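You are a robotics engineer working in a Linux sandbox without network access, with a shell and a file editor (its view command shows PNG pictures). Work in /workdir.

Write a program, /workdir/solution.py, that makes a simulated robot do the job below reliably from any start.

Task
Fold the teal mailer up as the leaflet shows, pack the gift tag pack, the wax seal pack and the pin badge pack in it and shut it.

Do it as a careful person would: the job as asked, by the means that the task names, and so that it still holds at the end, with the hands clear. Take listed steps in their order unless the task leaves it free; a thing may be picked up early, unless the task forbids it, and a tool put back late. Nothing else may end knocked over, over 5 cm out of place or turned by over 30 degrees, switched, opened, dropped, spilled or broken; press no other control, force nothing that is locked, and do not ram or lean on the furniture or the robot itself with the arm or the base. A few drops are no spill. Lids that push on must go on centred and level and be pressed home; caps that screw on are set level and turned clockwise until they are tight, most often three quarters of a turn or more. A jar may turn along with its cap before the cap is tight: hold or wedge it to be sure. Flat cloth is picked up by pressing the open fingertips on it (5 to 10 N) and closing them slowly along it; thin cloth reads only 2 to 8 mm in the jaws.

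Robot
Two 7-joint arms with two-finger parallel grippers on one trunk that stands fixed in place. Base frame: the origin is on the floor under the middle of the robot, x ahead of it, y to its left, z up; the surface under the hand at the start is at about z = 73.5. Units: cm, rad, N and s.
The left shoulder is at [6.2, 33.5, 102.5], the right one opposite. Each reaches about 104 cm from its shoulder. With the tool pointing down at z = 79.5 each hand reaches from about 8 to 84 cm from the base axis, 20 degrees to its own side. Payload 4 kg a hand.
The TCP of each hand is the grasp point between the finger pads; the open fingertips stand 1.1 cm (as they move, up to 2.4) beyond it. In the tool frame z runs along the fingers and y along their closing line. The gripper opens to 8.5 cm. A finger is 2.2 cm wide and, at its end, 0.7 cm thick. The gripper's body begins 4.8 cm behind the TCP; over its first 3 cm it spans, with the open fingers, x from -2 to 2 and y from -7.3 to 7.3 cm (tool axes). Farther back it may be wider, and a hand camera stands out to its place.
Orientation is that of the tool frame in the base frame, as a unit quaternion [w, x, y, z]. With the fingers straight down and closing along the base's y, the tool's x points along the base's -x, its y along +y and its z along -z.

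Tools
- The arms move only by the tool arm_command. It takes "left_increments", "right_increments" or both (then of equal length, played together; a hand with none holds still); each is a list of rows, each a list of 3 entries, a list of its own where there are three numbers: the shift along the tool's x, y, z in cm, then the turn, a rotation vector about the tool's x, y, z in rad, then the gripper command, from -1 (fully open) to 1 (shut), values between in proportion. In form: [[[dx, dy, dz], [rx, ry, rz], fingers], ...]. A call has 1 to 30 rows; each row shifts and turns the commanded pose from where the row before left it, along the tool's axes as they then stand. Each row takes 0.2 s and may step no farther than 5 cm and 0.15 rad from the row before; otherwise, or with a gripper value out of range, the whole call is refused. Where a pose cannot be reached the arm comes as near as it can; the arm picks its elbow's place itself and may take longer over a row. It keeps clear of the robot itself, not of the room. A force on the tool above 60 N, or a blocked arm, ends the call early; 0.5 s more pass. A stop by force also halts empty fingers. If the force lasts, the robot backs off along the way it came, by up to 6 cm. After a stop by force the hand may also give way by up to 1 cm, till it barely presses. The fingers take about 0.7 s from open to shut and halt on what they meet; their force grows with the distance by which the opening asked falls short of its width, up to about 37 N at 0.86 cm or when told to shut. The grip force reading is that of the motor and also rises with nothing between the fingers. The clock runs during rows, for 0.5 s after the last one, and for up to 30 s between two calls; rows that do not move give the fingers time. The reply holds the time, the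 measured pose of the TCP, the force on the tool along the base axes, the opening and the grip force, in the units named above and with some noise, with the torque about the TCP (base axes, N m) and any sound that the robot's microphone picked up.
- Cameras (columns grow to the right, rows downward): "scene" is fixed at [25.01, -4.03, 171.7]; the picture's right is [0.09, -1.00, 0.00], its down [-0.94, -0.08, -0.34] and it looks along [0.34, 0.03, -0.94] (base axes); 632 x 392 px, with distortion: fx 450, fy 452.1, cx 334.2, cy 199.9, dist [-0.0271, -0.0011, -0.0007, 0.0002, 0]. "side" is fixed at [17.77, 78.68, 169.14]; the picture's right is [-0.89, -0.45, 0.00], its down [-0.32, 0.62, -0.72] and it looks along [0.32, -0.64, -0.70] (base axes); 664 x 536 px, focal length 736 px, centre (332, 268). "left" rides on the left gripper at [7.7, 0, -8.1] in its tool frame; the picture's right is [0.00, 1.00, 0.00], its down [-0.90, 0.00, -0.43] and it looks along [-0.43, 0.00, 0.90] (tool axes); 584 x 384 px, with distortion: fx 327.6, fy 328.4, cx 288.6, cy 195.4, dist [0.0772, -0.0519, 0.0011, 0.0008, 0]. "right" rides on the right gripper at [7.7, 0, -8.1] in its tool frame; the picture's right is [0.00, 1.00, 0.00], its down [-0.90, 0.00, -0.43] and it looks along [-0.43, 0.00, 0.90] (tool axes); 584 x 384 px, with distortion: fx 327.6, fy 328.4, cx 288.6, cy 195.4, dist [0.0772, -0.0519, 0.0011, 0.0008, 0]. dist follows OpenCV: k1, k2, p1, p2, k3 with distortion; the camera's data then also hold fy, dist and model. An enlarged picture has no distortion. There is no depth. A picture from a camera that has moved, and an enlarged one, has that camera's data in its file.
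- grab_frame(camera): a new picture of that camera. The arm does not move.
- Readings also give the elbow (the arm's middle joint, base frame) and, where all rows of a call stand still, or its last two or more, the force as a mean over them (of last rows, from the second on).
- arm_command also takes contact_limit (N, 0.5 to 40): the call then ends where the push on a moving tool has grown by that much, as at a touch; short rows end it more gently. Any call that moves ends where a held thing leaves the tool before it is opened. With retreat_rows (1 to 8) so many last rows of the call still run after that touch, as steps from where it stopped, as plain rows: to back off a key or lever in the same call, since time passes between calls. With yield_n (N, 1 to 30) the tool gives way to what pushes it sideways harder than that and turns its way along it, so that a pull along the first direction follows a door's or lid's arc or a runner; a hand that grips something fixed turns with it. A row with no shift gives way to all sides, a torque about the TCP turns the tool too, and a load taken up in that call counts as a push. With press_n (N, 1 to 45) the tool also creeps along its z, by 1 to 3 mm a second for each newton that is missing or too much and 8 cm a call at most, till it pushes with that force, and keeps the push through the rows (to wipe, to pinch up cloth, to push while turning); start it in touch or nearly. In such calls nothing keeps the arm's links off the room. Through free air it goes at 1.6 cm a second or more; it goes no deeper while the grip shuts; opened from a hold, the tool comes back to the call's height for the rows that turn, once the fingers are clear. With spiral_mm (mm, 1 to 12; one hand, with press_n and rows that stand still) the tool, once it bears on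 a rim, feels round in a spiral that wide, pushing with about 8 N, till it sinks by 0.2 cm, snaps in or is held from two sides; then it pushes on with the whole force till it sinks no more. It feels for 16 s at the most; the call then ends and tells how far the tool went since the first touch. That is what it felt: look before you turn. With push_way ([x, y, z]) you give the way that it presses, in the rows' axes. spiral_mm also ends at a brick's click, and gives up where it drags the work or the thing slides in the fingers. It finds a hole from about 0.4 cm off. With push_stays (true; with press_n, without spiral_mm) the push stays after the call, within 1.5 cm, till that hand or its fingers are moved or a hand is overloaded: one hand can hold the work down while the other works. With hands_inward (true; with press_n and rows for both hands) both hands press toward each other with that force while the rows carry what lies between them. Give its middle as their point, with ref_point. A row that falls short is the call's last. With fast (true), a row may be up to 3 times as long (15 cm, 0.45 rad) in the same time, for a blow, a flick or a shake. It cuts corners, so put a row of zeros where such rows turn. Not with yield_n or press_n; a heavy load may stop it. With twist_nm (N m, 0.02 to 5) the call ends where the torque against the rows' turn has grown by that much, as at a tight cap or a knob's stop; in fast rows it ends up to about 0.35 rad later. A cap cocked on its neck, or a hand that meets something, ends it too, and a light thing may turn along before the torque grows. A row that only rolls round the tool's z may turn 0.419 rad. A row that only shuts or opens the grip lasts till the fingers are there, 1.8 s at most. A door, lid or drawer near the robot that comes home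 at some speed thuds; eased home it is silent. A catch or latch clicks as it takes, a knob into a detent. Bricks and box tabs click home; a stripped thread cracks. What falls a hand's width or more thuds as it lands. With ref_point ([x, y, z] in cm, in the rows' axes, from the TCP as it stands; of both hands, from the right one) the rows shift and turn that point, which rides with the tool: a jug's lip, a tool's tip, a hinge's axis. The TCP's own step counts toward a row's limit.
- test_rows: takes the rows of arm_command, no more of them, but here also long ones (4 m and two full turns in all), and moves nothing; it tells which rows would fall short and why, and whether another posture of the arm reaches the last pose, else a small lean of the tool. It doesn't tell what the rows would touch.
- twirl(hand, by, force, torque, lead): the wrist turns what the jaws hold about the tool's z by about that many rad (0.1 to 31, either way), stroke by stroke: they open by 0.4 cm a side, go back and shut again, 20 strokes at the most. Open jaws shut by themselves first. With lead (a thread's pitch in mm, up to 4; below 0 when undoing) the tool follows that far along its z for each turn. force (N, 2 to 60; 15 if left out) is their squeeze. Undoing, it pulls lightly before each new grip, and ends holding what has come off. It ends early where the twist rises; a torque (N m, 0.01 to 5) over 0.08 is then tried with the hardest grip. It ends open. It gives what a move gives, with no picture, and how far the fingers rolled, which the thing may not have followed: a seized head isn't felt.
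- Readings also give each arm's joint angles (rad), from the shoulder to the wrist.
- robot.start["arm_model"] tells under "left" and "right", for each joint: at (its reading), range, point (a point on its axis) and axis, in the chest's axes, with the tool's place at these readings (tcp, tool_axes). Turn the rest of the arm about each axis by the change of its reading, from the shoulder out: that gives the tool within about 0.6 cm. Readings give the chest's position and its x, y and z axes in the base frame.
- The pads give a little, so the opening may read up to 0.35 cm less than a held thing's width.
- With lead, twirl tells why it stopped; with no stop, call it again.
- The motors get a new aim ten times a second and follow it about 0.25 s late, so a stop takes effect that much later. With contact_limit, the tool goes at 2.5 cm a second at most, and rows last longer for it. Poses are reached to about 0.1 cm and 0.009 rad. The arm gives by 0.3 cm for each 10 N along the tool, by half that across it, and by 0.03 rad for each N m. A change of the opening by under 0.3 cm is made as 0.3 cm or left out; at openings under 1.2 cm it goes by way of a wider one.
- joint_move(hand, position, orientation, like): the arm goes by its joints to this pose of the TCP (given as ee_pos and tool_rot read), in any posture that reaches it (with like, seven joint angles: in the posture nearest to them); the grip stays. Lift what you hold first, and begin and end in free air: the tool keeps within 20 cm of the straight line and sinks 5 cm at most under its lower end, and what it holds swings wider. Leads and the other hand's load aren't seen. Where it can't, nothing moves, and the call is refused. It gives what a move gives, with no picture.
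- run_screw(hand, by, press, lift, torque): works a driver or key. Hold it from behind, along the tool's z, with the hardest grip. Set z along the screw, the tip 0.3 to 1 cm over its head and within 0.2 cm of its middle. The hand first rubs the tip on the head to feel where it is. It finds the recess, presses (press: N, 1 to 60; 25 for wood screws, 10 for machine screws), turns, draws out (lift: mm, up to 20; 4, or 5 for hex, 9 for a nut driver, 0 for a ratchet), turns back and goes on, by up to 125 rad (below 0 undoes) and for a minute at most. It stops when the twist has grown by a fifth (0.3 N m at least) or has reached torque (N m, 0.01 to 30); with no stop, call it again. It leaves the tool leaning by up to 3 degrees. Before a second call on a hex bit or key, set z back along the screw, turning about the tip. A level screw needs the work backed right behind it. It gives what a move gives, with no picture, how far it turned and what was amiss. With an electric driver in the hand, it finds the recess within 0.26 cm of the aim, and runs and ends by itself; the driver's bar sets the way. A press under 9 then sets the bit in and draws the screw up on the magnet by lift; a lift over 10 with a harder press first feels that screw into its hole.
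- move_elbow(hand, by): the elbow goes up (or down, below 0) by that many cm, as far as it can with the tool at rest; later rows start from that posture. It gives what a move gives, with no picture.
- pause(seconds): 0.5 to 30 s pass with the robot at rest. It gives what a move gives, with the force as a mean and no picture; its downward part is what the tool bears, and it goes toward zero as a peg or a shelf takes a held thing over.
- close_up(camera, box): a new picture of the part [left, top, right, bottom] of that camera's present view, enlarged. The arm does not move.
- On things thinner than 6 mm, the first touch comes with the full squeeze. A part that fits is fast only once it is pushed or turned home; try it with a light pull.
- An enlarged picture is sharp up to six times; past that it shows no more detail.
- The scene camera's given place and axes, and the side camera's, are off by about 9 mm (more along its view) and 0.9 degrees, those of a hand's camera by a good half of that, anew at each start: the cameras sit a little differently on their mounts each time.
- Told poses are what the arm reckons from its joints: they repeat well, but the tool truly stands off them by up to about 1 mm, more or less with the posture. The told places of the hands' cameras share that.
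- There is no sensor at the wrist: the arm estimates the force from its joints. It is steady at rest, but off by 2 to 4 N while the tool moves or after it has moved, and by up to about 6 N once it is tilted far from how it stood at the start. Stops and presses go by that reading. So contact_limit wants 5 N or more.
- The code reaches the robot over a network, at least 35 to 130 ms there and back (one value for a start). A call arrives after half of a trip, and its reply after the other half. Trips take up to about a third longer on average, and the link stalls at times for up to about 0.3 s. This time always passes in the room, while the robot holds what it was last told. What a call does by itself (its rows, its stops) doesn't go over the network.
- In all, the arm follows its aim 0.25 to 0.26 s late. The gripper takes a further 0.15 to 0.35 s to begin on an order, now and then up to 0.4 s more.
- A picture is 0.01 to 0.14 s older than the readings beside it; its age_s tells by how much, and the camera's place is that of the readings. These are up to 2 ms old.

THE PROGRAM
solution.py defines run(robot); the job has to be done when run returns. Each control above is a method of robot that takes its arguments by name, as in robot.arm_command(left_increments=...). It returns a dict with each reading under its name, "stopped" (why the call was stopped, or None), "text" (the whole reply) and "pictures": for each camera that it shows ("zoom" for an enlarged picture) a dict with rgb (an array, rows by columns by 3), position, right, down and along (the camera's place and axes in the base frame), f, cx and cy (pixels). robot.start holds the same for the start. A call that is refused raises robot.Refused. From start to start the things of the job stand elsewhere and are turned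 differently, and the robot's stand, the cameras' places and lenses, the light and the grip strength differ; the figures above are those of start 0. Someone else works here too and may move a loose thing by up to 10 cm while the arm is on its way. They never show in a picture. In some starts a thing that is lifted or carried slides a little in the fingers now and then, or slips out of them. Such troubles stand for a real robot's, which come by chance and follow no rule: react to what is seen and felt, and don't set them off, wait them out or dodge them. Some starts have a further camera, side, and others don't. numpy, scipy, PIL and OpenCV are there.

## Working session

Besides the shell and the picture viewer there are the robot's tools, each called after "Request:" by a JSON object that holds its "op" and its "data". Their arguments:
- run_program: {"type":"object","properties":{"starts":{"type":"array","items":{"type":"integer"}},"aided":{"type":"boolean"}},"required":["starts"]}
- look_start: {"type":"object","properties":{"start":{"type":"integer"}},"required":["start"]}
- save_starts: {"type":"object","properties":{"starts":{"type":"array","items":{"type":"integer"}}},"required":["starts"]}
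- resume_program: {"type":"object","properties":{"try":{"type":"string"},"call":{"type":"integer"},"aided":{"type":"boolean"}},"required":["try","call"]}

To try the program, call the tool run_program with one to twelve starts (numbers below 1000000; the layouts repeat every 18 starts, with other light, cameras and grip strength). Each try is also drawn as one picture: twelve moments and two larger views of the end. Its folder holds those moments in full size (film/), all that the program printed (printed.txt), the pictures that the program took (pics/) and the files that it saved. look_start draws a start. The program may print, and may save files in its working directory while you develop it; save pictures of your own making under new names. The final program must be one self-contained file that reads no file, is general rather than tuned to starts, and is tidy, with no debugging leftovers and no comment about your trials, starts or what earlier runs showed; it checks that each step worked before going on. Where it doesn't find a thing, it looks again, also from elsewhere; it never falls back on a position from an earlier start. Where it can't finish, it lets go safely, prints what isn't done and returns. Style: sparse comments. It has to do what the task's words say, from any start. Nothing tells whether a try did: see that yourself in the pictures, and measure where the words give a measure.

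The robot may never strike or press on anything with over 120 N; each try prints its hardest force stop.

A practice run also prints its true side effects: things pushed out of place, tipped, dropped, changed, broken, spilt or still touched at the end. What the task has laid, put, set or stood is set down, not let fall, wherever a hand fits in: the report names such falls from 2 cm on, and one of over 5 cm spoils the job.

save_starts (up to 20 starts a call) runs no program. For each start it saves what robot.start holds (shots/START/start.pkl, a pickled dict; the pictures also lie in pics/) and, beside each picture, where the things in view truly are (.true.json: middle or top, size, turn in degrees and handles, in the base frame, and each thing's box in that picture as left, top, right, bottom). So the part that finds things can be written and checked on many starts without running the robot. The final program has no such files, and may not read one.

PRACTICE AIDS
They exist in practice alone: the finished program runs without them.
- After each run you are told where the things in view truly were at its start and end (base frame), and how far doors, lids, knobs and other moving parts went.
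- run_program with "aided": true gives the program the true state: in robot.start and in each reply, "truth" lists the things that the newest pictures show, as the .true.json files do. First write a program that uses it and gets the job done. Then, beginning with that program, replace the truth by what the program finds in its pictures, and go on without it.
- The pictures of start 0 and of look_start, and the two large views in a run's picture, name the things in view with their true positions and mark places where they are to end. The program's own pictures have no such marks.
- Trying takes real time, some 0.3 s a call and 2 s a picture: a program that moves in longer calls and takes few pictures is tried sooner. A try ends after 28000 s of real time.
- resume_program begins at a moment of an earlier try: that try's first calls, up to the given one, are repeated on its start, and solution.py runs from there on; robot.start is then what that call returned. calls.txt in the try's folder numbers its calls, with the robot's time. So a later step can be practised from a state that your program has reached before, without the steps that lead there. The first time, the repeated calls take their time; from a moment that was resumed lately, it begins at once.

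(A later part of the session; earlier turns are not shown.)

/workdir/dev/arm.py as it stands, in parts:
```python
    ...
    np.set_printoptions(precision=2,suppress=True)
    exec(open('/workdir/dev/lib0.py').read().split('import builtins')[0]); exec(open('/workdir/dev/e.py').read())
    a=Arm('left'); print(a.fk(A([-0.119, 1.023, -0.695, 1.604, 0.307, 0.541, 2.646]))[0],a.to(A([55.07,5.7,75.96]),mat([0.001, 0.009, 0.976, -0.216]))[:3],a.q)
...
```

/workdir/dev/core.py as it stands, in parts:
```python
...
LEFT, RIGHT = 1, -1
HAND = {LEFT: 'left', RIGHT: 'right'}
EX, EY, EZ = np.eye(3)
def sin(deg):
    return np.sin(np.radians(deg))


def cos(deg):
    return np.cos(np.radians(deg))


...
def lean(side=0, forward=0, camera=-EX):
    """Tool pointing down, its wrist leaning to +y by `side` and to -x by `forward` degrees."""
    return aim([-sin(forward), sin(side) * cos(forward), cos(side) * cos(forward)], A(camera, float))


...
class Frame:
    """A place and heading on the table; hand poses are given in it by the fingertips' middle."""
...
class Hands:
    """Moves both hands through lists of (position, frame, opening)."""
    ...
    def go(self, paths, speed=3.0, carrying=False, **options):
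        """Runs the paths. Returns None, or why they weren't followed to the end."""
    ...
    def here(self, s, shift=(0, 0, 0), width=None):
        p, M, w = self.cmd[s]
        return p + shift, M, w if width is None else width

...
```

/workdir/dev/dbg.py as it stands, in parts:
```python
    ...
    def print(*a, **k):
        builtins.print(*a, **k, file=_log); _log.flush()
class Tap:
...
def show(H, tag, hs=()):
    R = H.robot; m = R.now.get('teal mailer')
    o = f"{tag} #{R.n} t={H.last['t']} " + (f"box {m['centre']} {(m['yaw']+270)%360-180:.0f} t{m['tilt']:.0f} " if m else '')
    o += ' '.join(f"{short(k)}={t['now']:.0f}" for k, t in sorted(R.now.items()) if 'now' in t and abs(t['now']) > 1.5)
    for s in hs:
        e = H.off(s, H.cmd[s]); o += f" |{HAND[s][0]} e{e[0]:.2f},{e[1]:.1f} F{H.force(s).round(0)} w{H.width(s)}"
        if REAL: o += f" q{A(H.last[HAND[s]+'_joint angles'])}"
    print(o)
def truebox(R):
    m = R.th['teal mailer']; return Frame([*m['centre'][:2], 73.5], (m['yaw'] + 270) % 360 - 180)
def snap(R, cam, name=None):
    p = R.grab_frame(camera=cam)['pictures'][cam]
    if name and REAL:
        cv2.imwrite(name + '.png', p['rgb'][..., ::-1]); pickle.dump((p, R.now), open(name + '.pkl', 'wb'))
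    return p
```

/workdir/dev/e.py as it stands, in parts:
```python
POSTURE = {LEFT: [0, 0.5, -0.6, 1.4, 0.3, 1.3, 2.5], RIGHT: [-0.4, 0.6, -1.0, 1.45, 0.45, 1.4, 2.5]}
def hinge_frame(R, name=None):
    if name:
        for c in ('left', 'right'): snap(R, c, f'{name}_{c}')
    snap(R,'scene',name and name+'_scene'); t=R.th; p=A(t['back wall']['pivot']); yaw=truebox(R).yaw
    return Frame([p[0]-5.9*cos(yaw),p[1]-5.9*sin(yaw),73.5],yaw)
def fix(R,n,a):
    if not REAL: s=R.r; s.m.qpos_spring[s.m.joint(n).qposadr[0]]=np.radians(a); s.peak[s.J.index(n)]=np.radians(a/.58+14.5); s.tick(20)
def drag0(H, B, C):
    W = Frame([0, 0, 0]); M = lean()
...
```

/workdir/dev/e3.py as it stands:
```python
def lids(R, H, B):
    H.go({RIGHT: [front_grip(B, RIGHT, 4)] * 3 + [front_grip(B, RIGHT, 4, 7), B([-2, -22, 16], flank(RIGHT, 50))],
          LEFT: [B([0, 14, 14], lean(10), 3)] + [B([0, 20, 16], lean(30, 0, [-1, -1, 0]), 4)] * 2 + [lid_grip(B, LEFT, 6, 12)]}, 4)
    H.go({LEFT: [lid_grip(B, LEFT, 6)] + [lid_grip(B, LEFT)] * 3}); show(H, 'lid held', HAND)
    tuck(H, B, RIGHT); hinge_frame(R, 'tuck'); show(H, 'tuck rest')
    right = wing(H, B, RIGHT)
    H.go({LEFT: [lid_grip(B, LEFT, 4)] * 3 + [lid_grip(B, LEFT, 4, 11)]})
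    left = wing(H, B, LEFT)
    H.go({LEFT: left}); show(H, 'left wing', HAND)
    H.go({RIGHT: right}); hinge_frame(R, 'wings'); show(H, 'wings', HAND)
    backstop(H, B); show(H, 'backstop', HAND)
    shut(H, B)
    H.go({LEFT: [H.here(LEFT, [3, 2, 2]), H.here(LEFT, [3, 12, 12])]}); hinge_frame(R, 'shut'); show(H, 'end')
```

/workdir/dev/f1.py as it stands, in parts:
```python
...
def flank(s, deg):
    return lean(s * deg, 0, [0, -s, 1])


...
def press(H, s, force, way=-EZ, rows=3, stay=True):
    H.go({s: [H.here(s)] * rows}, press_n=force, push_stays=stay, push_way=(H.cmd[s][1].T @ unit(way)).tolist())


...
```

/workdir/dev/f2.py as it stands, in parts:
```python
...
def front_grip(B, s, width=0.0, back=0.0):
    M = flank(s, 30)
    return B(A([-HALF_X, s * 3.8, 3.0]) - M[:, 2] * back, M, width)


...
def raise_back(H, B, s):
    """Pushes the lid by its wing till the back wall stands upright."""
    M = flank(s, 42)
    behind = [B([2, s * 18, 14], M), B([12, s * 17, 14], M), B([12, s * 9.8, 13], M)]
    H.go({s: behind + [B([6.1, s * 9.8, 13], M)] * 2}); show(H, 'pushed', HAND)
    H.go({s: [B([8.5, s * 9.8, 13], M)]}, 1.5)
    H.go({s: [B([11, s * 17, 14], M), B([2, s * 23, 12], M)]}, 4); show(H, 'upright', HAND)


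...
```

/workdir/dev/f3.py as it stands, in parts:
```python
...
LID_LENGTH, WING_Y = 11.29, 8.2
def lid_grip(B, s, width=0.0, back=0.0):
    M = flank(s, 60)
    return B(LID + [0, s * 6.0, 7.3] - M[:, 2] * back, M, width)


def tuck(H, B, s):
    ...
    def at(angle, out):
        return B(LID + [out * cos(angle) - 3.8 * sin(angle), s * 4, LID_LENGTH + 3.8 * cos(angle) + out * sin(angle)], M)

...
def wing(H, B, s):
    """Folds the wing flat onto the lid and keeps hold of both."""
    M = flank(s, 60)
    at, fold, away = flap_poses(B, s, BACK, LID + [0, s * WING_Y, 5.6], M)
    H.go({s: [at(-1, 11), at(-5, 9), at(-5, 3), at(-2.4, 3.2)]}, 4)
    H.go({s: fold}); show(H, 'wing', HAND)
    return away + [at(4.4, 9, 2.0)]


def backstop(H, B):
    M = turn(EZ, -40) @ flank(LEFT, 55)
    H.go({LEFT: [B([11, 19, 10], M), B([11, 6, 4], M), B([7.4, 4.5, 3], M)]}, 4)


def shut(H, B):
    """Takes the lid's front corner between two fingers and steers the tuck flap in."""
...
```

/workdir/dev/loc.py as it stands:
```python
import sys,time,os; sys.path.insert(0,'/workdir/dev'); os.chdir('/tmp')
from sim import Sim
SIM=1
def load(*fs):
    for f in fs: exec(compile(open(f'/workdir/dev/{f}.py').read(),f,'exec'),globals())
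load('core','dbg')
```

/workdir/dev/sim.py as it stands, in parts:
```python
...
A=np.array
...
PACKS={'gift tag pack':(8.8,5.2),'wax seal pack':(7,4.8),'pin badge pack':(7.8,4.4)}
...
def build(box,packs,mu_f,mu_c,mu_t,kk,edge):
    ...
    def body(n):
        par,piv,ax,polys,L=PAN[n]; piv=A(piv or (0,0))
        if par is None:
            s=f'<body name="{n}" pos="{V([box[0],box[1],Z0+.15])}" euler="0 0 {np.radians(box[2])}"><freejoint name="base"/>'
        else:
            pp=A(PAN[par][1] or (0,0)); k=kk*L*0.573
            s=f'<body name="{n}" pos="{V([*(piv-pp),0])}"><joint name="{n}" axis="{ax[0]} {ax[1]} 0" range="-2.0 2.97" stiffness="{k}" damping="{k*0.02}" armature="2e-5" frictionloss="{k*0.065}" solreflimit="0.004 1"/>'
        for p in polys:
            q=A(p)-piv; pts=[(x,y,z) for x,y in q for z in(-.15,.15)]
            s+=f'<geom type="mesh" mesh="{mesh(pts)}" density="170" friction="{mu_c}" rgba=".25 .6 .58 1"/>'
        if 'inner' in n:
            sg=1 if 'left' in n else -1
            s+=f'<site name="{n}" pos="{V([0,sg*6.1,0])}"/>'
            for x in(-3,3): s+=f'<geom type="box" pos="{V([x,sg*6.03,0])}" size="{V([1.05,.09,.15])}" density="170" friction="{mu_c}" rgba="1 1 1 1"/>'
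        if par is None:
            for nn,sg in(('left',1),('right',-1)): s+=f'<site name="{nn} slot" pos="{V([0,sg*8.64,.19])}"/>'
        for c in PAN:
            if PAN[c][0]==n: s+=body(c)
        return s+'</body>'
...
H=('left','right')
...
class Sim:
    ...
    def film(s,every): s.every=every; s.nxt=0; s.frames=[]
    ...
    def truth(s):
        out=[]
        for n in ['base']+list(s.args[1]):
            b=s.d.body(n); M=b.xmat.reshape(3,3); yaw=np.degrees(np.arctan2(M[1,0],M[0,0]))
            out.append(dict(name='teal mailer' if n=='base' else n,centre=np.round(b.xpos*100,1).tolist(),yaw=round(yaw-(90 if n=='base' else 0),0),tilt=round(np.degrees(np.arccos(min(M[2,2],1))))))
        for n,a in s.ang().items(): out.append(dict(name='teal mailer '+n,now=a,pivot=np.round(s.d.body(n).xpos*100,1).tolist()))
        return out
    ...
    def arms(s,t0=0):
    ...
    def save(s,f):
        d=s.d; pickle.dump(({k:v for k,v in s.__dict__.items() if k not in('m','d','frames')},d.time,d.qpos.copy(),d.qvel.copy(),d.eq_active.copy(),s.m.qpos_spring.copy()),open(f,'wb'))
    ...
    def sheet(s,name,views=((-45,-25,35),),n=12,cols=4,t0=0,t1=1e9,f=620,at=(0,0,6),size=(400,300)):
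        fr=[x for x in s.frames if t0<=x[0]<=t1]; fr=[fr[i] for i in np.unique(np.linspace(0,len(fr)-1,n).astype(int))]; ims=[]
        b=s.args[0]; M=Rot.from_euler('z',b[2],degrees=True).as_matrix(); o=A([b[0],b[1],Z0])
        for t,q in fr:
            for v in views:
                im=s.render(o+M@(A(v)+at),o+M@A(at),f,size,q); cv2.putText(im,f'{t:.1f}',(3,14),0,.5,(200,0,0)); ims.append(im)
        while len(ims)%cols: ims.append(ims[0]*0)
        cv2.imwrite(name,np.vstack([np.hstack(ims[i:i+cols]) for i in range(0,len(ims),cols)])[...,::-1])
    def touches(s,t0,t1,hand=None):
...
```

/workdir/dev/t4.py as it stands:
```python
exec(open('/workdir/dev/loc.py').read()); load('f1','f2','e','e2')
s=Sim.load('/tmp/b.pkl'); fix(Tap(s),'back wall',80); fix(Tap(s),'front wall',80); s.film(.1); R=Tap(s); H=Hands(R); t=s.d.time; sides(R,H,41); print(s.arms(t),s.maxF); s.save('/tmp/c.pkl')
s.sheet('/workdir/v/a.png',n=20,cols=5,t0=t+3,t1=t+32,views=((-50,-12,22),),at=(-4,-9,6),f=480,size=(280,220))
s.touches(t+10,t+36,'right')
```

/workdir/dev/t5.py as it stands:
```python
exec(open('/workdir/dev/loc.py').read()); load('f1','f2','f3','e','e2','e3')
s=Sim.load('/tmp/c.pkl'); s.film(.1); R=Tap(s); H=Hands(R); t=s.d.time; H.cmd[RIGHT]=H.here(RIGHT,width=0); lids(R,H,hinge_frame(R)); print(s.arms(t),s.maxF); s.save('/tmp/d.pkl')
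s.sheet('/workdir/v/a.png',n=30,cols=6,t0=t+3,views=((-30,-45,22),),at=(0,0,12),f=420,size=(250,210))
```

```bash
cd /workdir; sed -i 's/solreflimit="0.004 1"/solreflimit="0.004 1" solreffriction="0.004 1" solimpfriction=".999 .999 .001"/' dev/sim.py; sed -i 's/H.go({s: \[B(\[8.5, s \* 9.8, 13\], M)\]}, 1.5)/H.go({s: [B([9.3, s * 9.8, 13], M)]}, 0.6)/' dev/f2.py
python3 dev/t4.py | ./C 'l[bf]e' 200 | sed -n '5,7p;15,19p;36,38p';  python3 dev/t5.py | ./C '[lr][bf]e|[lr]iw|[lr]ow|[lr]wt'
```

```text
pushed #12 t=104.6 box [46.9, -4.5, 74.0] 2 t1 bw=88 fw=90 lid=23 rbe=91 rfe=91 riw=22 rlw=-11 row=42 rwt=34 |l e0.03,0.5 F[-1 0 -2] w0.28 |r e0.06,0.1 F[ 1 -0 1] w0
upright #14 t=107.9 box [47.0, -4.5, 73.9] 2 t2 bw=80 fw=88 lid=7 rbe=91 rfe=91 riw=22 rlw=2 row=41 rwt=34 |l e0.06,0.1 F[0 0 0] w0.28 |r e0.07,0.0 F[ 0 -0 0] w0
up #16 t=112.7 box [47.0, -4.5, 73.9] 2 t2 bw=80 fw=88 lid=6 rbe=91 rfe=91 riw=35 rlw=2 row=66 rwt=50 |l e0.06,0.1 F[ 0 0 -0] w0.28 |r e0.07,0.1 F[-0 -1 1] w8.4
(8.3, 2.9) #24 t=121.3 box [47.0, -4.4, 74.0] 2 t2 bw=81 fw=89 lid=6 rbe=91 rfe=91 riw=100 rlw=2 row=90 rwt=78 |r e0.06,0.2 F[ 0 -1 2] w1.2
 click
(8.65, 2.9) #25 t=122.3 box [47.0, -4.4, 73.9] 2 t1 bw=81 fw=89 lid=6 rbe=90 rfe=90 riw=99 rlw=2 row=90 rwt=82 |r e0.07,0.4 F[0 1 2] w0.95
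open #26 t=124.1 box [47.0, -4.4, 74.0] 2 t2 bw=82 fw=89 lid=5 rbe=90 rfe=90 riw=96 rlw=2 row=89 rwt=83 |l e0.06,0.1 F[-0 0 -0] w0.28 |r e0.04,0.0 F[0 0 0] w3.0
locked #29 t=124.1 box [47.0, -4.4, 74.0] 2 t2 bw=82 fw=89 lid=6 rbe=90 rfe=90 riw=96 rlw=2 row=89 rwt=83
locked #55 t=157.7 box [47.0, -4.5] 2 bw=82 fw=90 liw=94 low=89 lwt=85 lid=6 rbe=90 rfe=90 riw=95 rlw=2 row=89 rwt=85
l: short 0.0@93.4 q6min 0.03 q7max 2.62 q4max 2.30; r: short 0.0@132.4 q6min 0.32 q7max 2.71 q4max 2.17; arm gap 18.8@120.4 35.007758612339494
98.5 r:pad0-riw | 98.6 | 98.9 r:pad0-riw r:pad1-riw | 99.2 r:pad1-riw | 99.4 | 99.5 r:pad0-riw r:pad1-riw | 99.6 r:pad1-riw | 100.4 r:pad0-riw r:pad1-riw | 100.6 r:pad1-riw | 100.8 r:pad0-riw r:pad1-r
lid held #3 t=165.1 box [46.6, -4.1] 2 bw=84 fw=90 lid=6 rlw=2 |l e0.03,0.1 F[-0 -0 -0] w0.29 |r e0.04,0.1 F[ 0 -0 -0] w0
tuck #5 t=169.2 box [46.4, -4.0] 1 bw=82 fw=89 lid=8 rlw=2 tf=98 |l e0.05,0.6 F[-3 -0 -2] w0.29 |r e0.11,0.1 F[ 3 -0 4] w0
tuck rest #9 t=170.8 box [46.5, -4.1] 2 bw=82 fw=89 lid=8 rlw=2 tf=52
wing #11 t=175.8 box [46.6, -4.0] 2 bw=83 fw=89 lid=7 rlw=167 tf=51 |l e0.07,0.2 F[ 1 2 -0] w0.29 |r e0.06,0.2 F[-1 -2 1] w0.93
wing #14 t=182.7 box [46.6, -4.1] 2 bw=82 fw=89 llw=170 lid=8 rlw=168 tf=51 |l e0.13,0.1 F[-0 4 1] w0.93 |r e0.07,0.1 F[ 0 -3 0] w0.93
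left wing #15 t=185.1 box [46.7, -3.8] -1 bw=82 fw=89 llw=94 lid=8 rlw=167 tf=51 |l e0.05,0.0 F[-0 0 -0] w6.55 |r e0.02,0.1 F[ 0 -0 1] w0.93
wings #19 t=187.5 box [47.8, -0.5] -2 bw=82 fw=89 llw=93 lid=7 rlw=93 tf=50 |l e0.03,0.0 F[-0 0 -0] w6.55 |r e0.07,0.1 F[0 0 0] w6.55
backstop #20 t=190.4 box [46.9, -0.9] 1 bw=83 fw=89 llw=93 lid=7 rlw=93 tf=50 |l e0.06,0.0 F[0 0 0] w0 |r e0.03,0.1 F[0 0 0] w6.55
(88, 55) #22 t=194.4 box [46.8, -0.9] 2 bw=82 fw=89 llw=93 lid=3 rlw=93 tf=70 |l e0.04,0.1 F[ 1 0 -0] w0 |r e0.04,0.2 F[-1 -0 2] w5.85
(76, 75) #23 t=195.6 box [46.8, -1.0] 2 t1 bw=82 fw=89 llw=93 lid=9 rlw=93 tf=86 |l e0.05,0.2 F[ 2 -0 -0] w0 |r e0.24,0.4 F[-1 -0 8] w6.1
(63, 90) #24 t=196.8 box [46.0, -1.6, 76.0] 9 t24 bw=82 fw=89 llw=93 lid=50 rlw=93 tf=86 |l e0.20,0.5 F[ 7 5 -8] w0 |r e0.47,0.9 F[-4 -4 15] w5.6
(50, 102) #25 t=197.9 box [45.8, -1.4, 76.3] 8 t27 bw=82 fw=89 llw=93 lid=67 rlw=93 tf=114 |l e0.37,0.8 F[ 13 7 -14] w0 |r e0.67,0.9 F[-12 -7 19] w4.56
(40, 112) #26 t=198.9 box [45.9, -1.3, 76.4] 8 t28 bw=82 fw=89 llw=93 lid=79 rlw=93 tf=132 |l e0.52,1.0 F[ 19 10 -18] w0 |r e0.84,0.8 F[-19 -10 21] w3.9
(30, 115) #27 t=199.9 box [46.2, -1.3, 76.5] 9 t28 bw=82 fw=89 llw=93 lid=87 rlw=93 tf=132 |l e0.74,1.4 F[ 29 15 -21] w0 |r e1.11,1.2 F[-29 -15 25] w3.89
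(19, 112) #28 t=200.9 box [46.7, -1.3, 76.5] 11 t29 bw=82 fw=89 llw=93 lid=95 rlw=93 tf=127 |l e1.12,1.9 F[ 42 23 -27] w0 |r e1.60,1.9 F[-45 -23 33] w4.4
wide #29 t=201.5 box [46.2, -1.6, 76.2] 11 t26 bw=82 fw=89 llw=93 lid=85 rlw=93 tf=132 |l e0.52,0.7 F[ 20 11 -14] w0 |r e0.00,0.0 F[-19 -11 16] w6.42
down #30 t=203.0 box [46.3, -1.2, 75.6] 8 t19 bw=81 fw=87 llw=93 lid=97 rlw=93 tf=108 |l e0.54,0.4 F[20 8 0] w0 |r e0.00,0.0 F[-17 -6 8] w8.39
pressed #31 t=204.8 box [46.3, -1.2, 75.6] 8 t19 bw=81 fw=87 llw=93 lid=98 rlw=93 tf=106 |l e0.52,0.5 F[20 7 -0] w0 |r e0.00,0.0 F[-20 -5 10] w8.4
free #32 t=206.7 box [47.1, -1.3] 10 bw=81 fw=87 llw=93 lid=56 rlw=93 tf=74 |l e0.03,0.0 F[ 0 0 -0] w0 |r e0.00,0.0 F[-0 -0 0] w8.4
end #36 t=208.7 box [47.1, -1.2] 10 bw=81 fw=87 llw=93 lid=55 rlw=93 tf=73
l: short 0.0@161.2 q6min 0.72 q7max 2.53 q4max 1.91; r: short 0.0@160.2 q6min 0.29 q7max 2.47 q4max 2.13; arm gap 20.4@157.8 61.105871711421884
```

View /workdir/v/a.png

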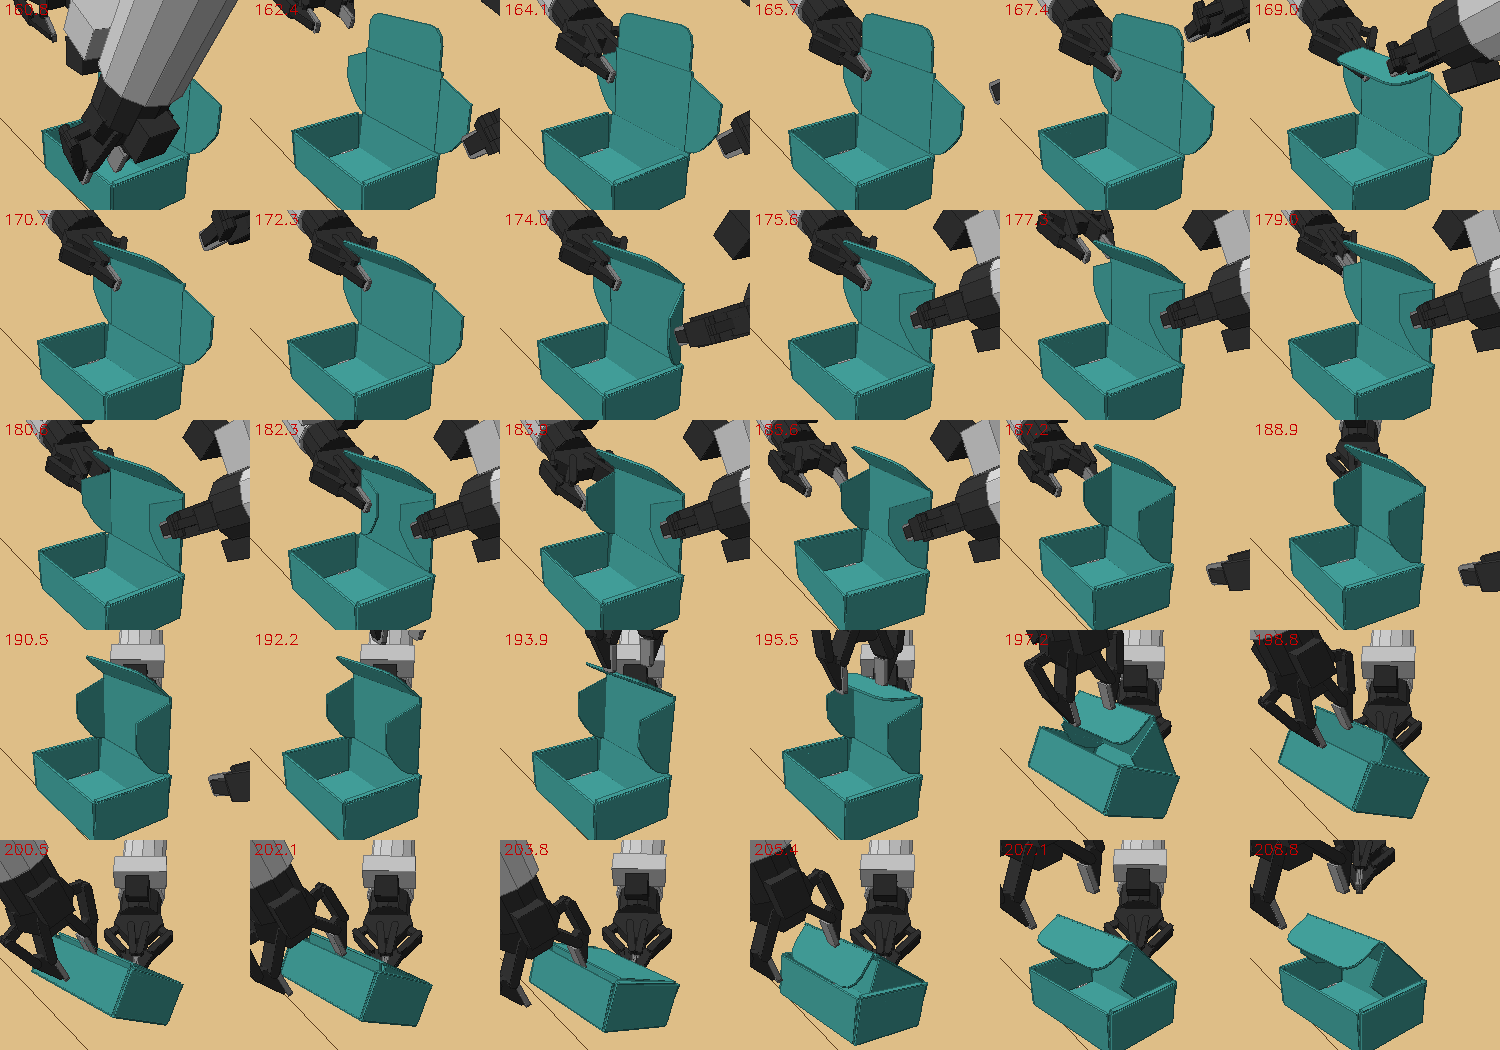

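```bash
cd /workdir; python3 - <<'E'
s=open('dev/f3.py').read()
a=s.index('def backstop'); s=s[:a]+'''def shut(H, B, s):
    """Takes the lid's front corner between two fingers and steers the tuck flap in."""
    def straddle(lid, fold, r, forward, slack=0.0, width=None):
        M = lean(0, forward, -s * EY)
        corner = A([6.5, 0, 6.43]) + LID_LENGTH * A([-cos(lid), 0, sin(lid)])
        a = lid - fold
        front = A([-r * cos(a) + 0.15 * sin(a), 0, r * sin(a) + 0.15 * cos(a)])
        across = A([cos(forward), 0, sin(forward)])
        gap = min(8.4, (0.15 - front @ [sin(lid), 0, cos(lid)]) / sin(lid + forward) + slack)
        rear = corner + front + across * gap
        return B(rear - across * (width or gap) / 2, M, width or gap)

    first = straddle(91, 48, 4.2, 0, 5)
    H.go({s: [(first[0] + [0, s * 10, 5], lean(s * 25, 0, -s * EY), 8.4), (first[0] + [0, 0, 3], *first[1:])]}, 4)
    for w in ((90, 52, 4.2, 0, 5), (80, 70, 4.2, 0, 4), (67, 86, 4.2, 5, 2.5), (54, 100, 4, 14, 1.0), (42, 110, 3.7, 22), (30, 115, 3.4, 25), (19, 112, 3.1, 25)):
        H.go({s: [straddle(*w)] * 2}, 2); show(H, str(w[:2]), [s])
    H.go({s: [straddle(19, 112, 3.1, 25, 0, 8.4)] * 3}); show(H, 'wide', [s])
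    M = lean(0, 15, -s * EY)
    H.go({s: [B(A([-2.5, 0, 7.2]) - A([cos(15), 0, sin(15)]) * 4.2, M, 8.4)] * 2}, 1.5); show(H, 'down', [s])
    press(H, s, 10, rows=6, stay=False); show(H, 'pressed', [s])
    H.go({s: [H.here(s, [0, 0, 4]), H.here(s, [0, s * 3, 12])]}, 2); show(H, 'free', [s])
'''
s=s.replace("    return away + [at(4.4, 9, 2.0)]","    return [at(2.6, -3.5, 0.3)] * 2 + [at(3.8, -1.5, 0.3), at(4.2, 1, 0.3), at(4.2, 3, 1.5), at(4.2, 9, 2.0)]")
open('dev/f3.py','w').write(s)
s=open('dev/e3.py').read()
a=s.index('    H.go({LEFT: left})'); s=s[:a]+'''    H.go({LEFT: left, RIGHT: right}); hinge_frame(R, 'wings'); show(H, 'wings', HAND)
def closing(R, H):
    shut(H, truebox(R), RIGHT); hinge_frame(R, 'shut'); show(H, 'end')
'''
open('dev/e3.py','w').write(s)
E
cat > dev/t5.py <<'E'
exec(open('/workdir/dev/loc.py').read()); load('f1','f2','f3','e','e2','e3')
s=Sim.load('/tmp/c.pkl'); s.film(.1); R=Tap(s); H=Hands(R); t=s.d.time; H.cmd[RIGHT]=H.here(RIGHT,width=0); lids(R,H,hinge_frame(R)); print(s.arms(t),s.maxF); s.save('/tmp/d.pkl')
t=s.d.time; closing(R,H); print(s.arms(t),s.maxF)
s.sheet('/workdir/v/a.png',n=12,cols=6,t0=t+3,views=((-8,-50,12),),at=(0,0,12),f=420,size=(250,210))
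E
python3 dev/t5.py | ./C '[lr][bf]e|[lr]iw|[lr]ow|[lr]wt'
```

```text
lid held #3 t=165.1 box [46.6, -4.1] 2 bw=84 fw=90 lid=6 rlw=2 |l e0.03,0.1 F[-0 -0 -0] w0.29 |r e0.04,0.1 F[ 0 -0 -0] w0
tuck #5 t=169.2 box [46.4, -4.0] 1 bw=82 fw=89 lid=8 rlw=2 tf=98 |l e0.05,0.6 F[-3 -0 -2] w0.29 |r e0.11,0.1 F[ 3 -0 4] w0
tuck rest #9 t=170.8 box [46.5, -4.1] 2 bw=82 fw=89 lid=8 rlw=2 tf=52
wing #11 t=175.8 box [46.6, -4.0] 2 bw=83 fw=89 lid=7 rlw=167 tf=51 |l e0.07,0.2 F[ 1 2 -0] w0.29 |r e0.06,0.2 F[-1 -2 1] w0.93
wing #14 t=182.7 box [46.6, -4.1] 2 bw=82 fw=89 llw=170 lid=8 rlw=168 tf=51 |l e0.13,0.1 F[-0 4 1] w0.93 |r e0.07,0.1 F[ 0 -3 0] w0.93
wings #18 t=184.7 box [46.6, -4.1] 0 bw=85 fw=89 llw=94 lid=5 rlw=94 tf=50 |l e0.06,0.0 F[0 0 0] w6.35 |r e0.08,0.1 F[-0 -0 -0] w6.35
l: short 0.0@161.2 q6min 0.72 q7max 2.55 q4max 1.91; r: short 0.0@160.2 q6min 0.40 q7max 2.47 q4max 2.13; arm gap 20.4@157.8 8.947560603835285
(90, 52) #20 t=188.2 box [46.6, -4.1] 0 bw=85 fw=89 llw=94 lid=6 rlw=94 tf=56 |r e0.04,0.1 F[-0 0 1] w8.37
(80, 70) #21 t=189.4 box [46.6, -4.1] 0 bw=84 fw=89 llw=94 lid=17 rlw=94 tf=69 |r e0.05,0.1 F[-0 0 1] w8.11
(67, 86) #22 t=190.6 box [47.4, -4.2] 0 bw=84 fw=89 llw=94 lid=35 rlw=94 tf=73 |r e0.04,0.2 F[-1 0 1] w7.06
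(54, 100) #23 t=191.8 box [48.9, -4.2] 0 bw=85 fw=89 llw=94 lid=50 rlw=94 tf=69 |r e0.04,0.1 F[-1 0 1] w5.44
(42, 110) #24 t=193.0 box [49.6, -4.2] 0 bw=88 fw=89 llw=94 lid=60 rlw=94 tf=66 |r e0.04,0.1 F[-1 0 1] w4.09
(30, 115) #25 t=193.9 box [50.2, -4.2] 0 bw=90 fw=88 llw=94 lid=69 rlw=94 tf=57 |r e0.04,0.1 F[-1 0 1] w4.03
(19, 112) #26 t=194.9 box [50.5, -4.2] 0 bw=92 fw=84 llw=94 lid=75 rlw=94 tf=52 |r e0.04,0.1 F[-1 0 1] w4.44
wide #27 t=196.3 box [50.6, -4.2] 0 bw=92 fw=84 llw=94 lid=75 rlw=94 tf=52 |r e0.02,0.1 F[1 0 1] w8.4
down #28 t=197.5 box [50.3, -4.2, 75.4] 0 t17 bw=92 fw=84 llw=94 lid=85 rlw=94 tf=34 |r e0.16,0.5 F[-0 0 6] w8.41
pressed #29 t=199.3 box [50.2, -4.2, 75.4] 0 t18 bw=92 fw=82 llw=94 lid=88 rlw=94 tf=10 |r e0.00,0.0 F[0 0 9] w8.42
free #30 t=201.2 box [50.4, -4.4] 1 bw=91 fw=83 llw=94 lid=50 rlw=94 tf=32 |r e0.00,0.0 F[0 0 0] w8.4
end #33 t=201.2 box [50.4, -4.4] 1 bw=91 fw=83 llw=94 lid=50 rlw=94 tf=32
l: short 0.0@184.8 q6min 0.87 q7max 2.50 q4max 1.83; r: short 0.0@196.4 q6min 0.22 q7max 2.43 q4max 2.11; arm gap 27.6@190.8 9.337984330190217
```

View /workdir/v/a.png

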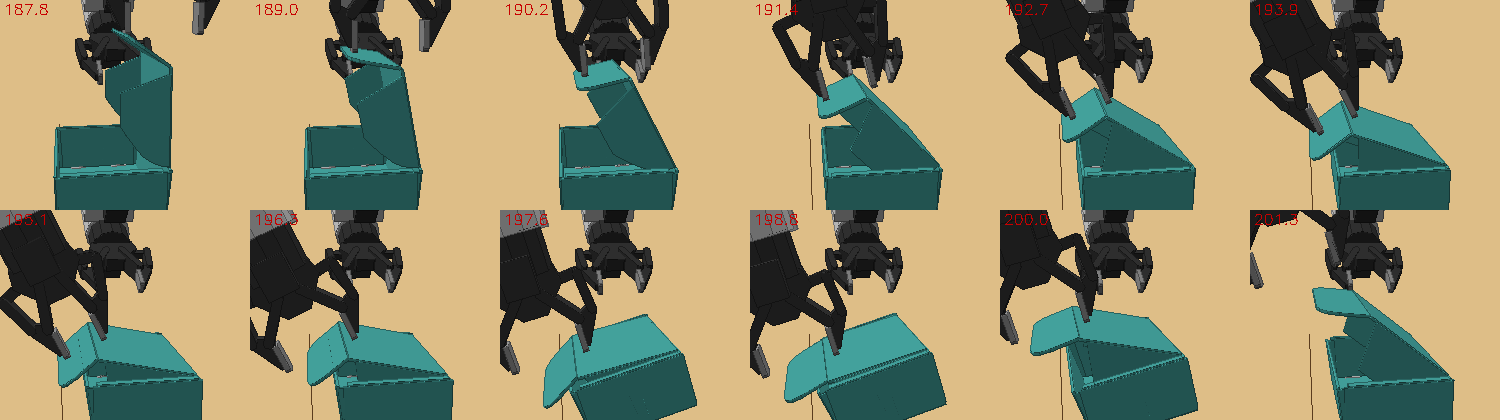

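```bash
cd /workdir; python3 - <<'E'
s=open('dev/f3.py').read()
s=s.replace("def shut(H, B, s):",'''def backstop(H, B, s):
    M = lean(s * 38, -20)
    H.go({s: [B([9, s * 20, 13], lean(s * 45, -10, [-1, -s, 0])), B([12, s * 13, 9], M), B([11, s * 5, 5.5], M), B([7.9, s * 5, 5.2], M)]}, 4)


def shut(H, B, s):''').replace("A([6.5, 0, 6.43])","A([6.5, -s * 4, 6.43])").replace("A([-2.5, 0, 7.2])","A([-2.5, -s * 4, 7.2])")
open('dev/f3.py','w').write(s)
s=open('dev/e3.py').read()
s=s.replace("    shut(H, truebox(R), RIGHT);","    B = truebox(R); backstop(H, B, LEFT); show(H, 'backstop', HAND); shut(H, B, RIGHT); H.go({LEFT: [H.here(LEFT, [3, 2, 2]), H.here(LEFT, [3, 12, 12])]});")
open('dev/e3.py','w').write(s)
E
cat > dev/t6.py <<'E'
exec(open('/workdir/dev/loc.py').read()); load('f1','f2','f3','e','e2','e3')
s=Sim.load('/tmp/d.pkl'); s.film(.1); R=Tap(s); H=Hands(R)
t=s.d.time; closing(R,H); print(s.arms(t),s.maxF); s.touches(t,t+30,'left')
s.sheet('/workdir/v/a.png',n=12,cols=6,t0=t+5,views=((-8,-50,12),),at=(0,0,12),f=420,size=(250,210))
E
python3 dev/t6.py | ./C '[lr][bf]e|[lr]iw|[lr]ow|[lr]wt' 400
```

```text
backstop #1 t=188.5 box [46.6, -4.1] 0 bw=85 fw=89 llw=94 lid=5 rlw=94 tf=50 |l e0.06,0.0 F[0 0 0] w0 |r e0.03,0.0 F[-0 -0 -0] w6.35
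(90, 52) #3 t=192.0 box [46.6, -4.1] 0 bw=85 fw=89 llw=94 lid=6 rlw=94 tf=56 |r e0.04,0.1 F[-0 0 1] w8.37
(80, 70) #4 t=193.2 box [46.6, -4.1] 0 bw=85 fw=89 llw=94 lid=17 rlw=94 tf=68 |r e0.06,0.1 F[-0 0 1] w8.11
(67, 86) #5 t=194.4 box [46.9, -4.2] -1 bw=84 fw=89 llw=94 lid=32 rlw=94 tf=79 |r e0.08,0.2 F[-1 0 2] w7.06
(54, 100) #6 t=195.6 box [46.9, -4.2] -1 bw=84 fw=89 llw=94 lid=43 rlw=94 tf=94 |r e0.09,0.2 F[-2 0 2] w5.45
(42, 110) #7 t=196.7 box [47.0, -4.2] 0 bw=85 fw=89 llw=94 lid=55 rlw=94 tf=102 |r e0.14,0.1 F[-3 0 3] w4.12
(30, 115) #8 t=197.7 box [47.2, -4.2] 0 bw=85 fw=89 llw=94 lid=66 rlw=94 tf=102 |r e0.27,0.1 F[-7 0 6] w4.05
(19, 112) #9 t=198.7 box [47.3, -4.2] 0 bw=87 fw=89 llw=94 lid=76 rlw=94 tf=101 |r e0.12,0.3 F[-5 -0 1] w4.45
wide #10 t=200.1 box [45.9, -4.1, 74.9] 0 t15 bw=82 fw=81 llw=94 lid=90 rlw=94 tf=81 |r e0.11,0.3 F[-2 1 3] w8.41
down #11 t=201.3 box [42.8, -4.1, 73.9] 1 t8 bw=82 fw=81 llw=94 lid=94 rlw=94 tf=80 |r e0.16,0.3 F[2 0 5] w8.4
pressed #12 t=203.0 box [42.7, -4.1, 73.9] 1 t9 bw=82 fw=81 llw=94 lid=97 rlw=94 tf=78 |r e0.00,0.0 F[-2 4 10] w8.41
free #13 t=205.0 box [42.1, -4.0] 3 bw=82 fw=81 llw=94 lid=92 rlw=94 tf=80 |r e0.00,0.0 F[ 0 -0 -0] w8.4
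end #17 t=207.0 box [42.1, -4.0] 3 bw=82 fw=81 llw=94 lid=92 rlw=94 tf=80
l: short 0.0@187.2 q6min 0.92 q7max 2.83 q4max 1.83; r: short 0.0@199.4 q6min 0.31 q7max 2.43 q4max 2.00; arm gap 17.3@192.0 12.5979842384087
184.8 | 193.9 l:pad1-bw | 199.0 | 
```

View /workdir/v/a.png

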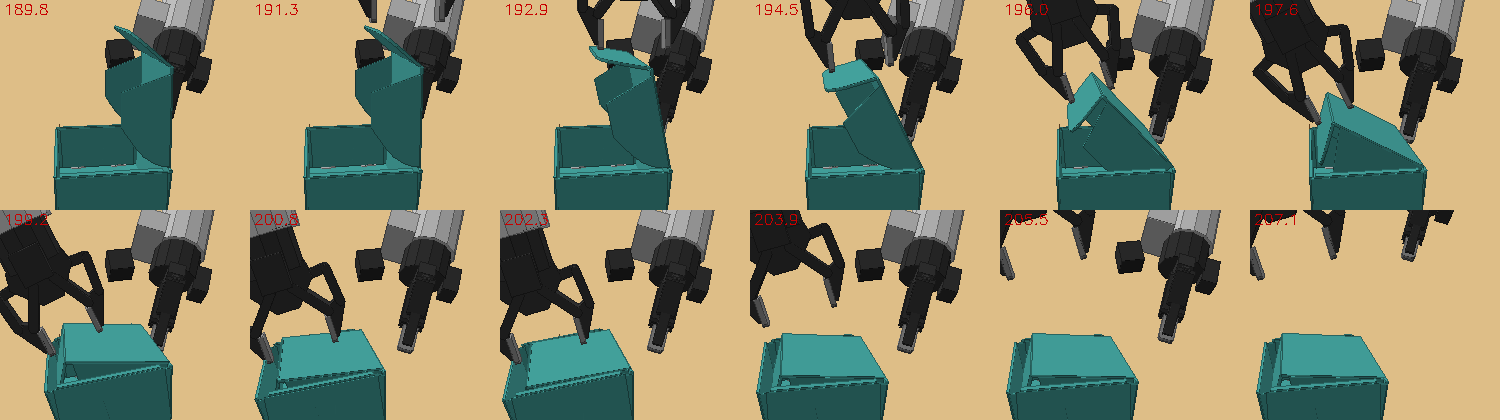

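```bash
cd /workdir; python3 - <<'E'
s=open('dev/f3.py').read()
a=s.index("def shut(H, B, s):"); s=s[:a]+'''def shut(H, B, s):
    """Takes the lid's front corner between two fingers and steers the tuck flap in."""
    def corner(lid):
        return A([6.9, -s * 4, 6.43]) + LID_LENGTH * A([-cos(lid), 0, sin(lid)])

    def by_rear(tip, forward, width):
        return B(tip - A([cos(forward), 0, sin(forward)]) * width / 2, lean(0, forward, -s * EY), width)

    def straddle(lid, fold, r, forward, slack=0.0):
        a = lid - fold
        front = A([-r * cos(a) + 0.15 * sin(a), 0, r * sin(a) + 0.15 * cos(a)])
        gap = min(8.4, (0.15 - front @ [sin(lid), 0, cos(lid)]) / sin(lid + forward) + slack)
        return by_rear(corner(lid) + front + A([cos(forward), 0, sin(forward)]) * gap, forward, gap)

    def on_lid(lid, forward):
        return by_rear(corner(lid) + [3.2 * cos(lid), 0, 0.15 - 3.2 * sin(lid)], forward, 4.6)

    first = straddle(92, 48, 4.2, 0, 5)
    H.go({s: [(first[0] + [0, s * 10, 5], lean(s * 25, 0, -s * EY), 8.4), (first[0] + [0, 0, 3], *first[1:])]}, 4)
    for w in ((92, 52, 4.2, 0, 5), (82, 70, 4.2, 0, 4), (69, 86, 4.2, 5, 2.5), (56, 100, 4, 14, 1.0), (44, 111, 3.7, 22, 0.2), (33, 116, 3.4, 25), (23, 113, 3.1, 25)):
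        H.go({s: [straddle(*w)] * 2}, 2); show(H, str(w[:2]), [s])
    H.go({s: [on_lid(19, 10), on_lid(13, -6), on_lid(4, -10)]}, 1.5); show(H, 'down', [s])
    press(H, s, 10, rows=6, stay=False); show(H, 'pressed', [s])
    H.go({s: [H.here(s, [0, 0, 4]), H.here(s, [0, s * 3, 12])]}, 2); show(H, 'free', [s])
'''
open('dev/f3.py','w').write(s)
s=open('dev/e.py').read()
a=s.index("def hinge_frame"); b=s.index("def fix")
s=s[:a]+'''def hinge_frame(R, name=None):
    if name:
        for c in ('left', 'right'): snap(R, c, f'{name}_{c}')
    snap(R,'scene',name and name+'_scene'); t=R.th; yaw=truebox(R).yaw
    if t['teal mailer']['tilt'] < 5: return truebox(R)
    p=A(t['back wall']['pivot'])
    return Frame([p[0]-5.9*cos(yaw),p[1]-5.9*sin(yaw),73.5],yaw)
'''+s[b:]
open('dev/e.py','w').write(s)
E
cat > dev/e3.py <<'E'
def packs(R, H, B):
    H.go({RIGHT: [front_grip(B, RIGHT, 4)] * 3 + [front_grip(B, RIGHT, 4, 7), B([-4, -22, 20], lean(-15, 0, [-1, 1, 0]), 7), B([-2, -26, 24], lean(), 7)],
          LEFT: [B([0, 14, 16], lean(), 3), B([-2, 26, 24], lean(), 7)]}, 4)
    for n, name in enumerate(('gift tag pack', 'pin badge pack', 'wax seal pack')):
        snap(R, 'scene'); t = R.th[name]; w = t['size'][1]; s = LEFT if t['centre'][1] > B.o[1] else RIGHT
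        P = Frame([*t['centre'][:2], 73.5], (t['yaw'] + 90) % 180 - 90); M = lean()
        H.go({s: [P([0, 0, 24], M, w + 2.4), P([0, 0, 12], M, w + 2.4)]}, 4.5); snap(R, HAND[s], f'over{n}')
        H.go({s: [P([0, 0, 1], M, w + 2.4)] + [P([0, 0, 0.35], M, w - 0.4)] * 4 + [P([0, 0, 3], M, w - 0.4)]}, 3, True); show(H, name, [s])
        print('grip', H.last[HAND[s] + '_gripper_force'])
        z = 0.3 + 1.6 * n + 0.35
        H.go({s: [P([0, 0, 9], M, w - 0.4), B([0, s * 17, 9], M, w - 0.4), B([0, 0, 9], M, w - 0.4)]}, 4, True); snap(R, HAND[s], f'held{n}')
        H.go({s: [B([0.2, 0, z + 1], M, w - 0.4)]}, 3, True)
        print(H.go({s: [B([0.2, 0, z - 0.3], M, w - 0.4)]}, 0.3, True, contact_limit=6)); show(H, 'set', [s])
        H.go({s: [H.here(s, [0, 0, 0], w + 1.5)] * 3 + [B([0, 0, 12], M, w + 1.5), B([-3, s * 4, 15], M, w + 1.5)]}, 4); snap(R, HAND[s], f'packed{n}')
        H.go({s: [B([-3, s * 22, 22], M, 7)]}, 4); print(R.th[name])
def lids(R, H, B):
    H.go({RIGHT: [B([-2, -22, 18], flank(RIGHT, 45))], LEFT: [B([0, 22, 18], lean(30, 0, [-1, -1, 0]), 4), lid_grip(B, LEFT, 6, 12)]}, 4)
    H.go({LEFT: [lid_grip(B, LEFT, 6)] + [lid_grip(B, LEFT)] * 3}); show(H, 'lid held', HAND)
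    tuck(H, B, RIGHT); hinge_frame(R, 'tuck'); show(H, 'tuck rest')
    right = wing(H, B, RIGHT)
    H.go({LEFT: [lid_grip(B, LEFT, 4)] * 3 + [lid_grip(B, LEFT, 4, 11)]})
    left = wing(H, B, LEFT)
    H.go({LEFT: left, RIGHT: right}); hinge_frame(R, 'wings'); show(H, 'wings', HAND)
def closing(R, H):
    B = truebox(R); backstop(H, B, LEFT); show(H, 'backstop', HAND); shut(H, B, RIGHT); H.go({LEFT: [H.here(LEFT, [3, 2, 2]), H.here(LEFT, [3, 12, 12])]}); hinge_frame(R, 'shut'); show(H, 'end')
def run(robot):
    R = Tap(robot); H = Hands(R)
    B = sides(R, H, 41); packs(R, H, B); lids(R, H, hinge_frame(R)); closing(R, H)
E
python3 - <<'E'
s=open('/workdir/dev/sim.py').read()
s=s.replace("tilt=round(np.degrees(np.arccos(min(M[2,2],1))))))","tilt=round(np.degrees(np.arccos(min(M[2,2],1)))),size=PACKS.get(n)))")
open('/workdir/dev/sim.py','w').write(s)
E
cat > dev/t3.py <<'E'
exec(open('/workdir/dev/loc.py').read()); load('f1','f2','f3','e','e2'); first=run; load('e3'); S=sides
def sides(R,H,edge): s.save('/tmp/b.pkl'); B=S(R,H,edge); s.save('/tmp/c.pkl'); packs(R,H,B); lids(R,H,hinge_frame(R)); s.save('/tmp/d.pkl'); closing(R,H)
s=Sim((52,-7,15),packs={'gift tag pack':(73.8,19,45),'wax seal pack':(62,-36,172),'pin badge pack':(77.8,-29,72)},edge=41); s.film(.1); first(s); print(s.arms(),s.maxF)
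E
python3 dev/t3.py | ./C '[lr][bf]e|[lr]iw|[lr]ow|[lr]wt' 200 | tail -42
```

```text
Still running in the background as job /tmp/bash_jobs.1000/f202a9108101 (pid 4225).
```

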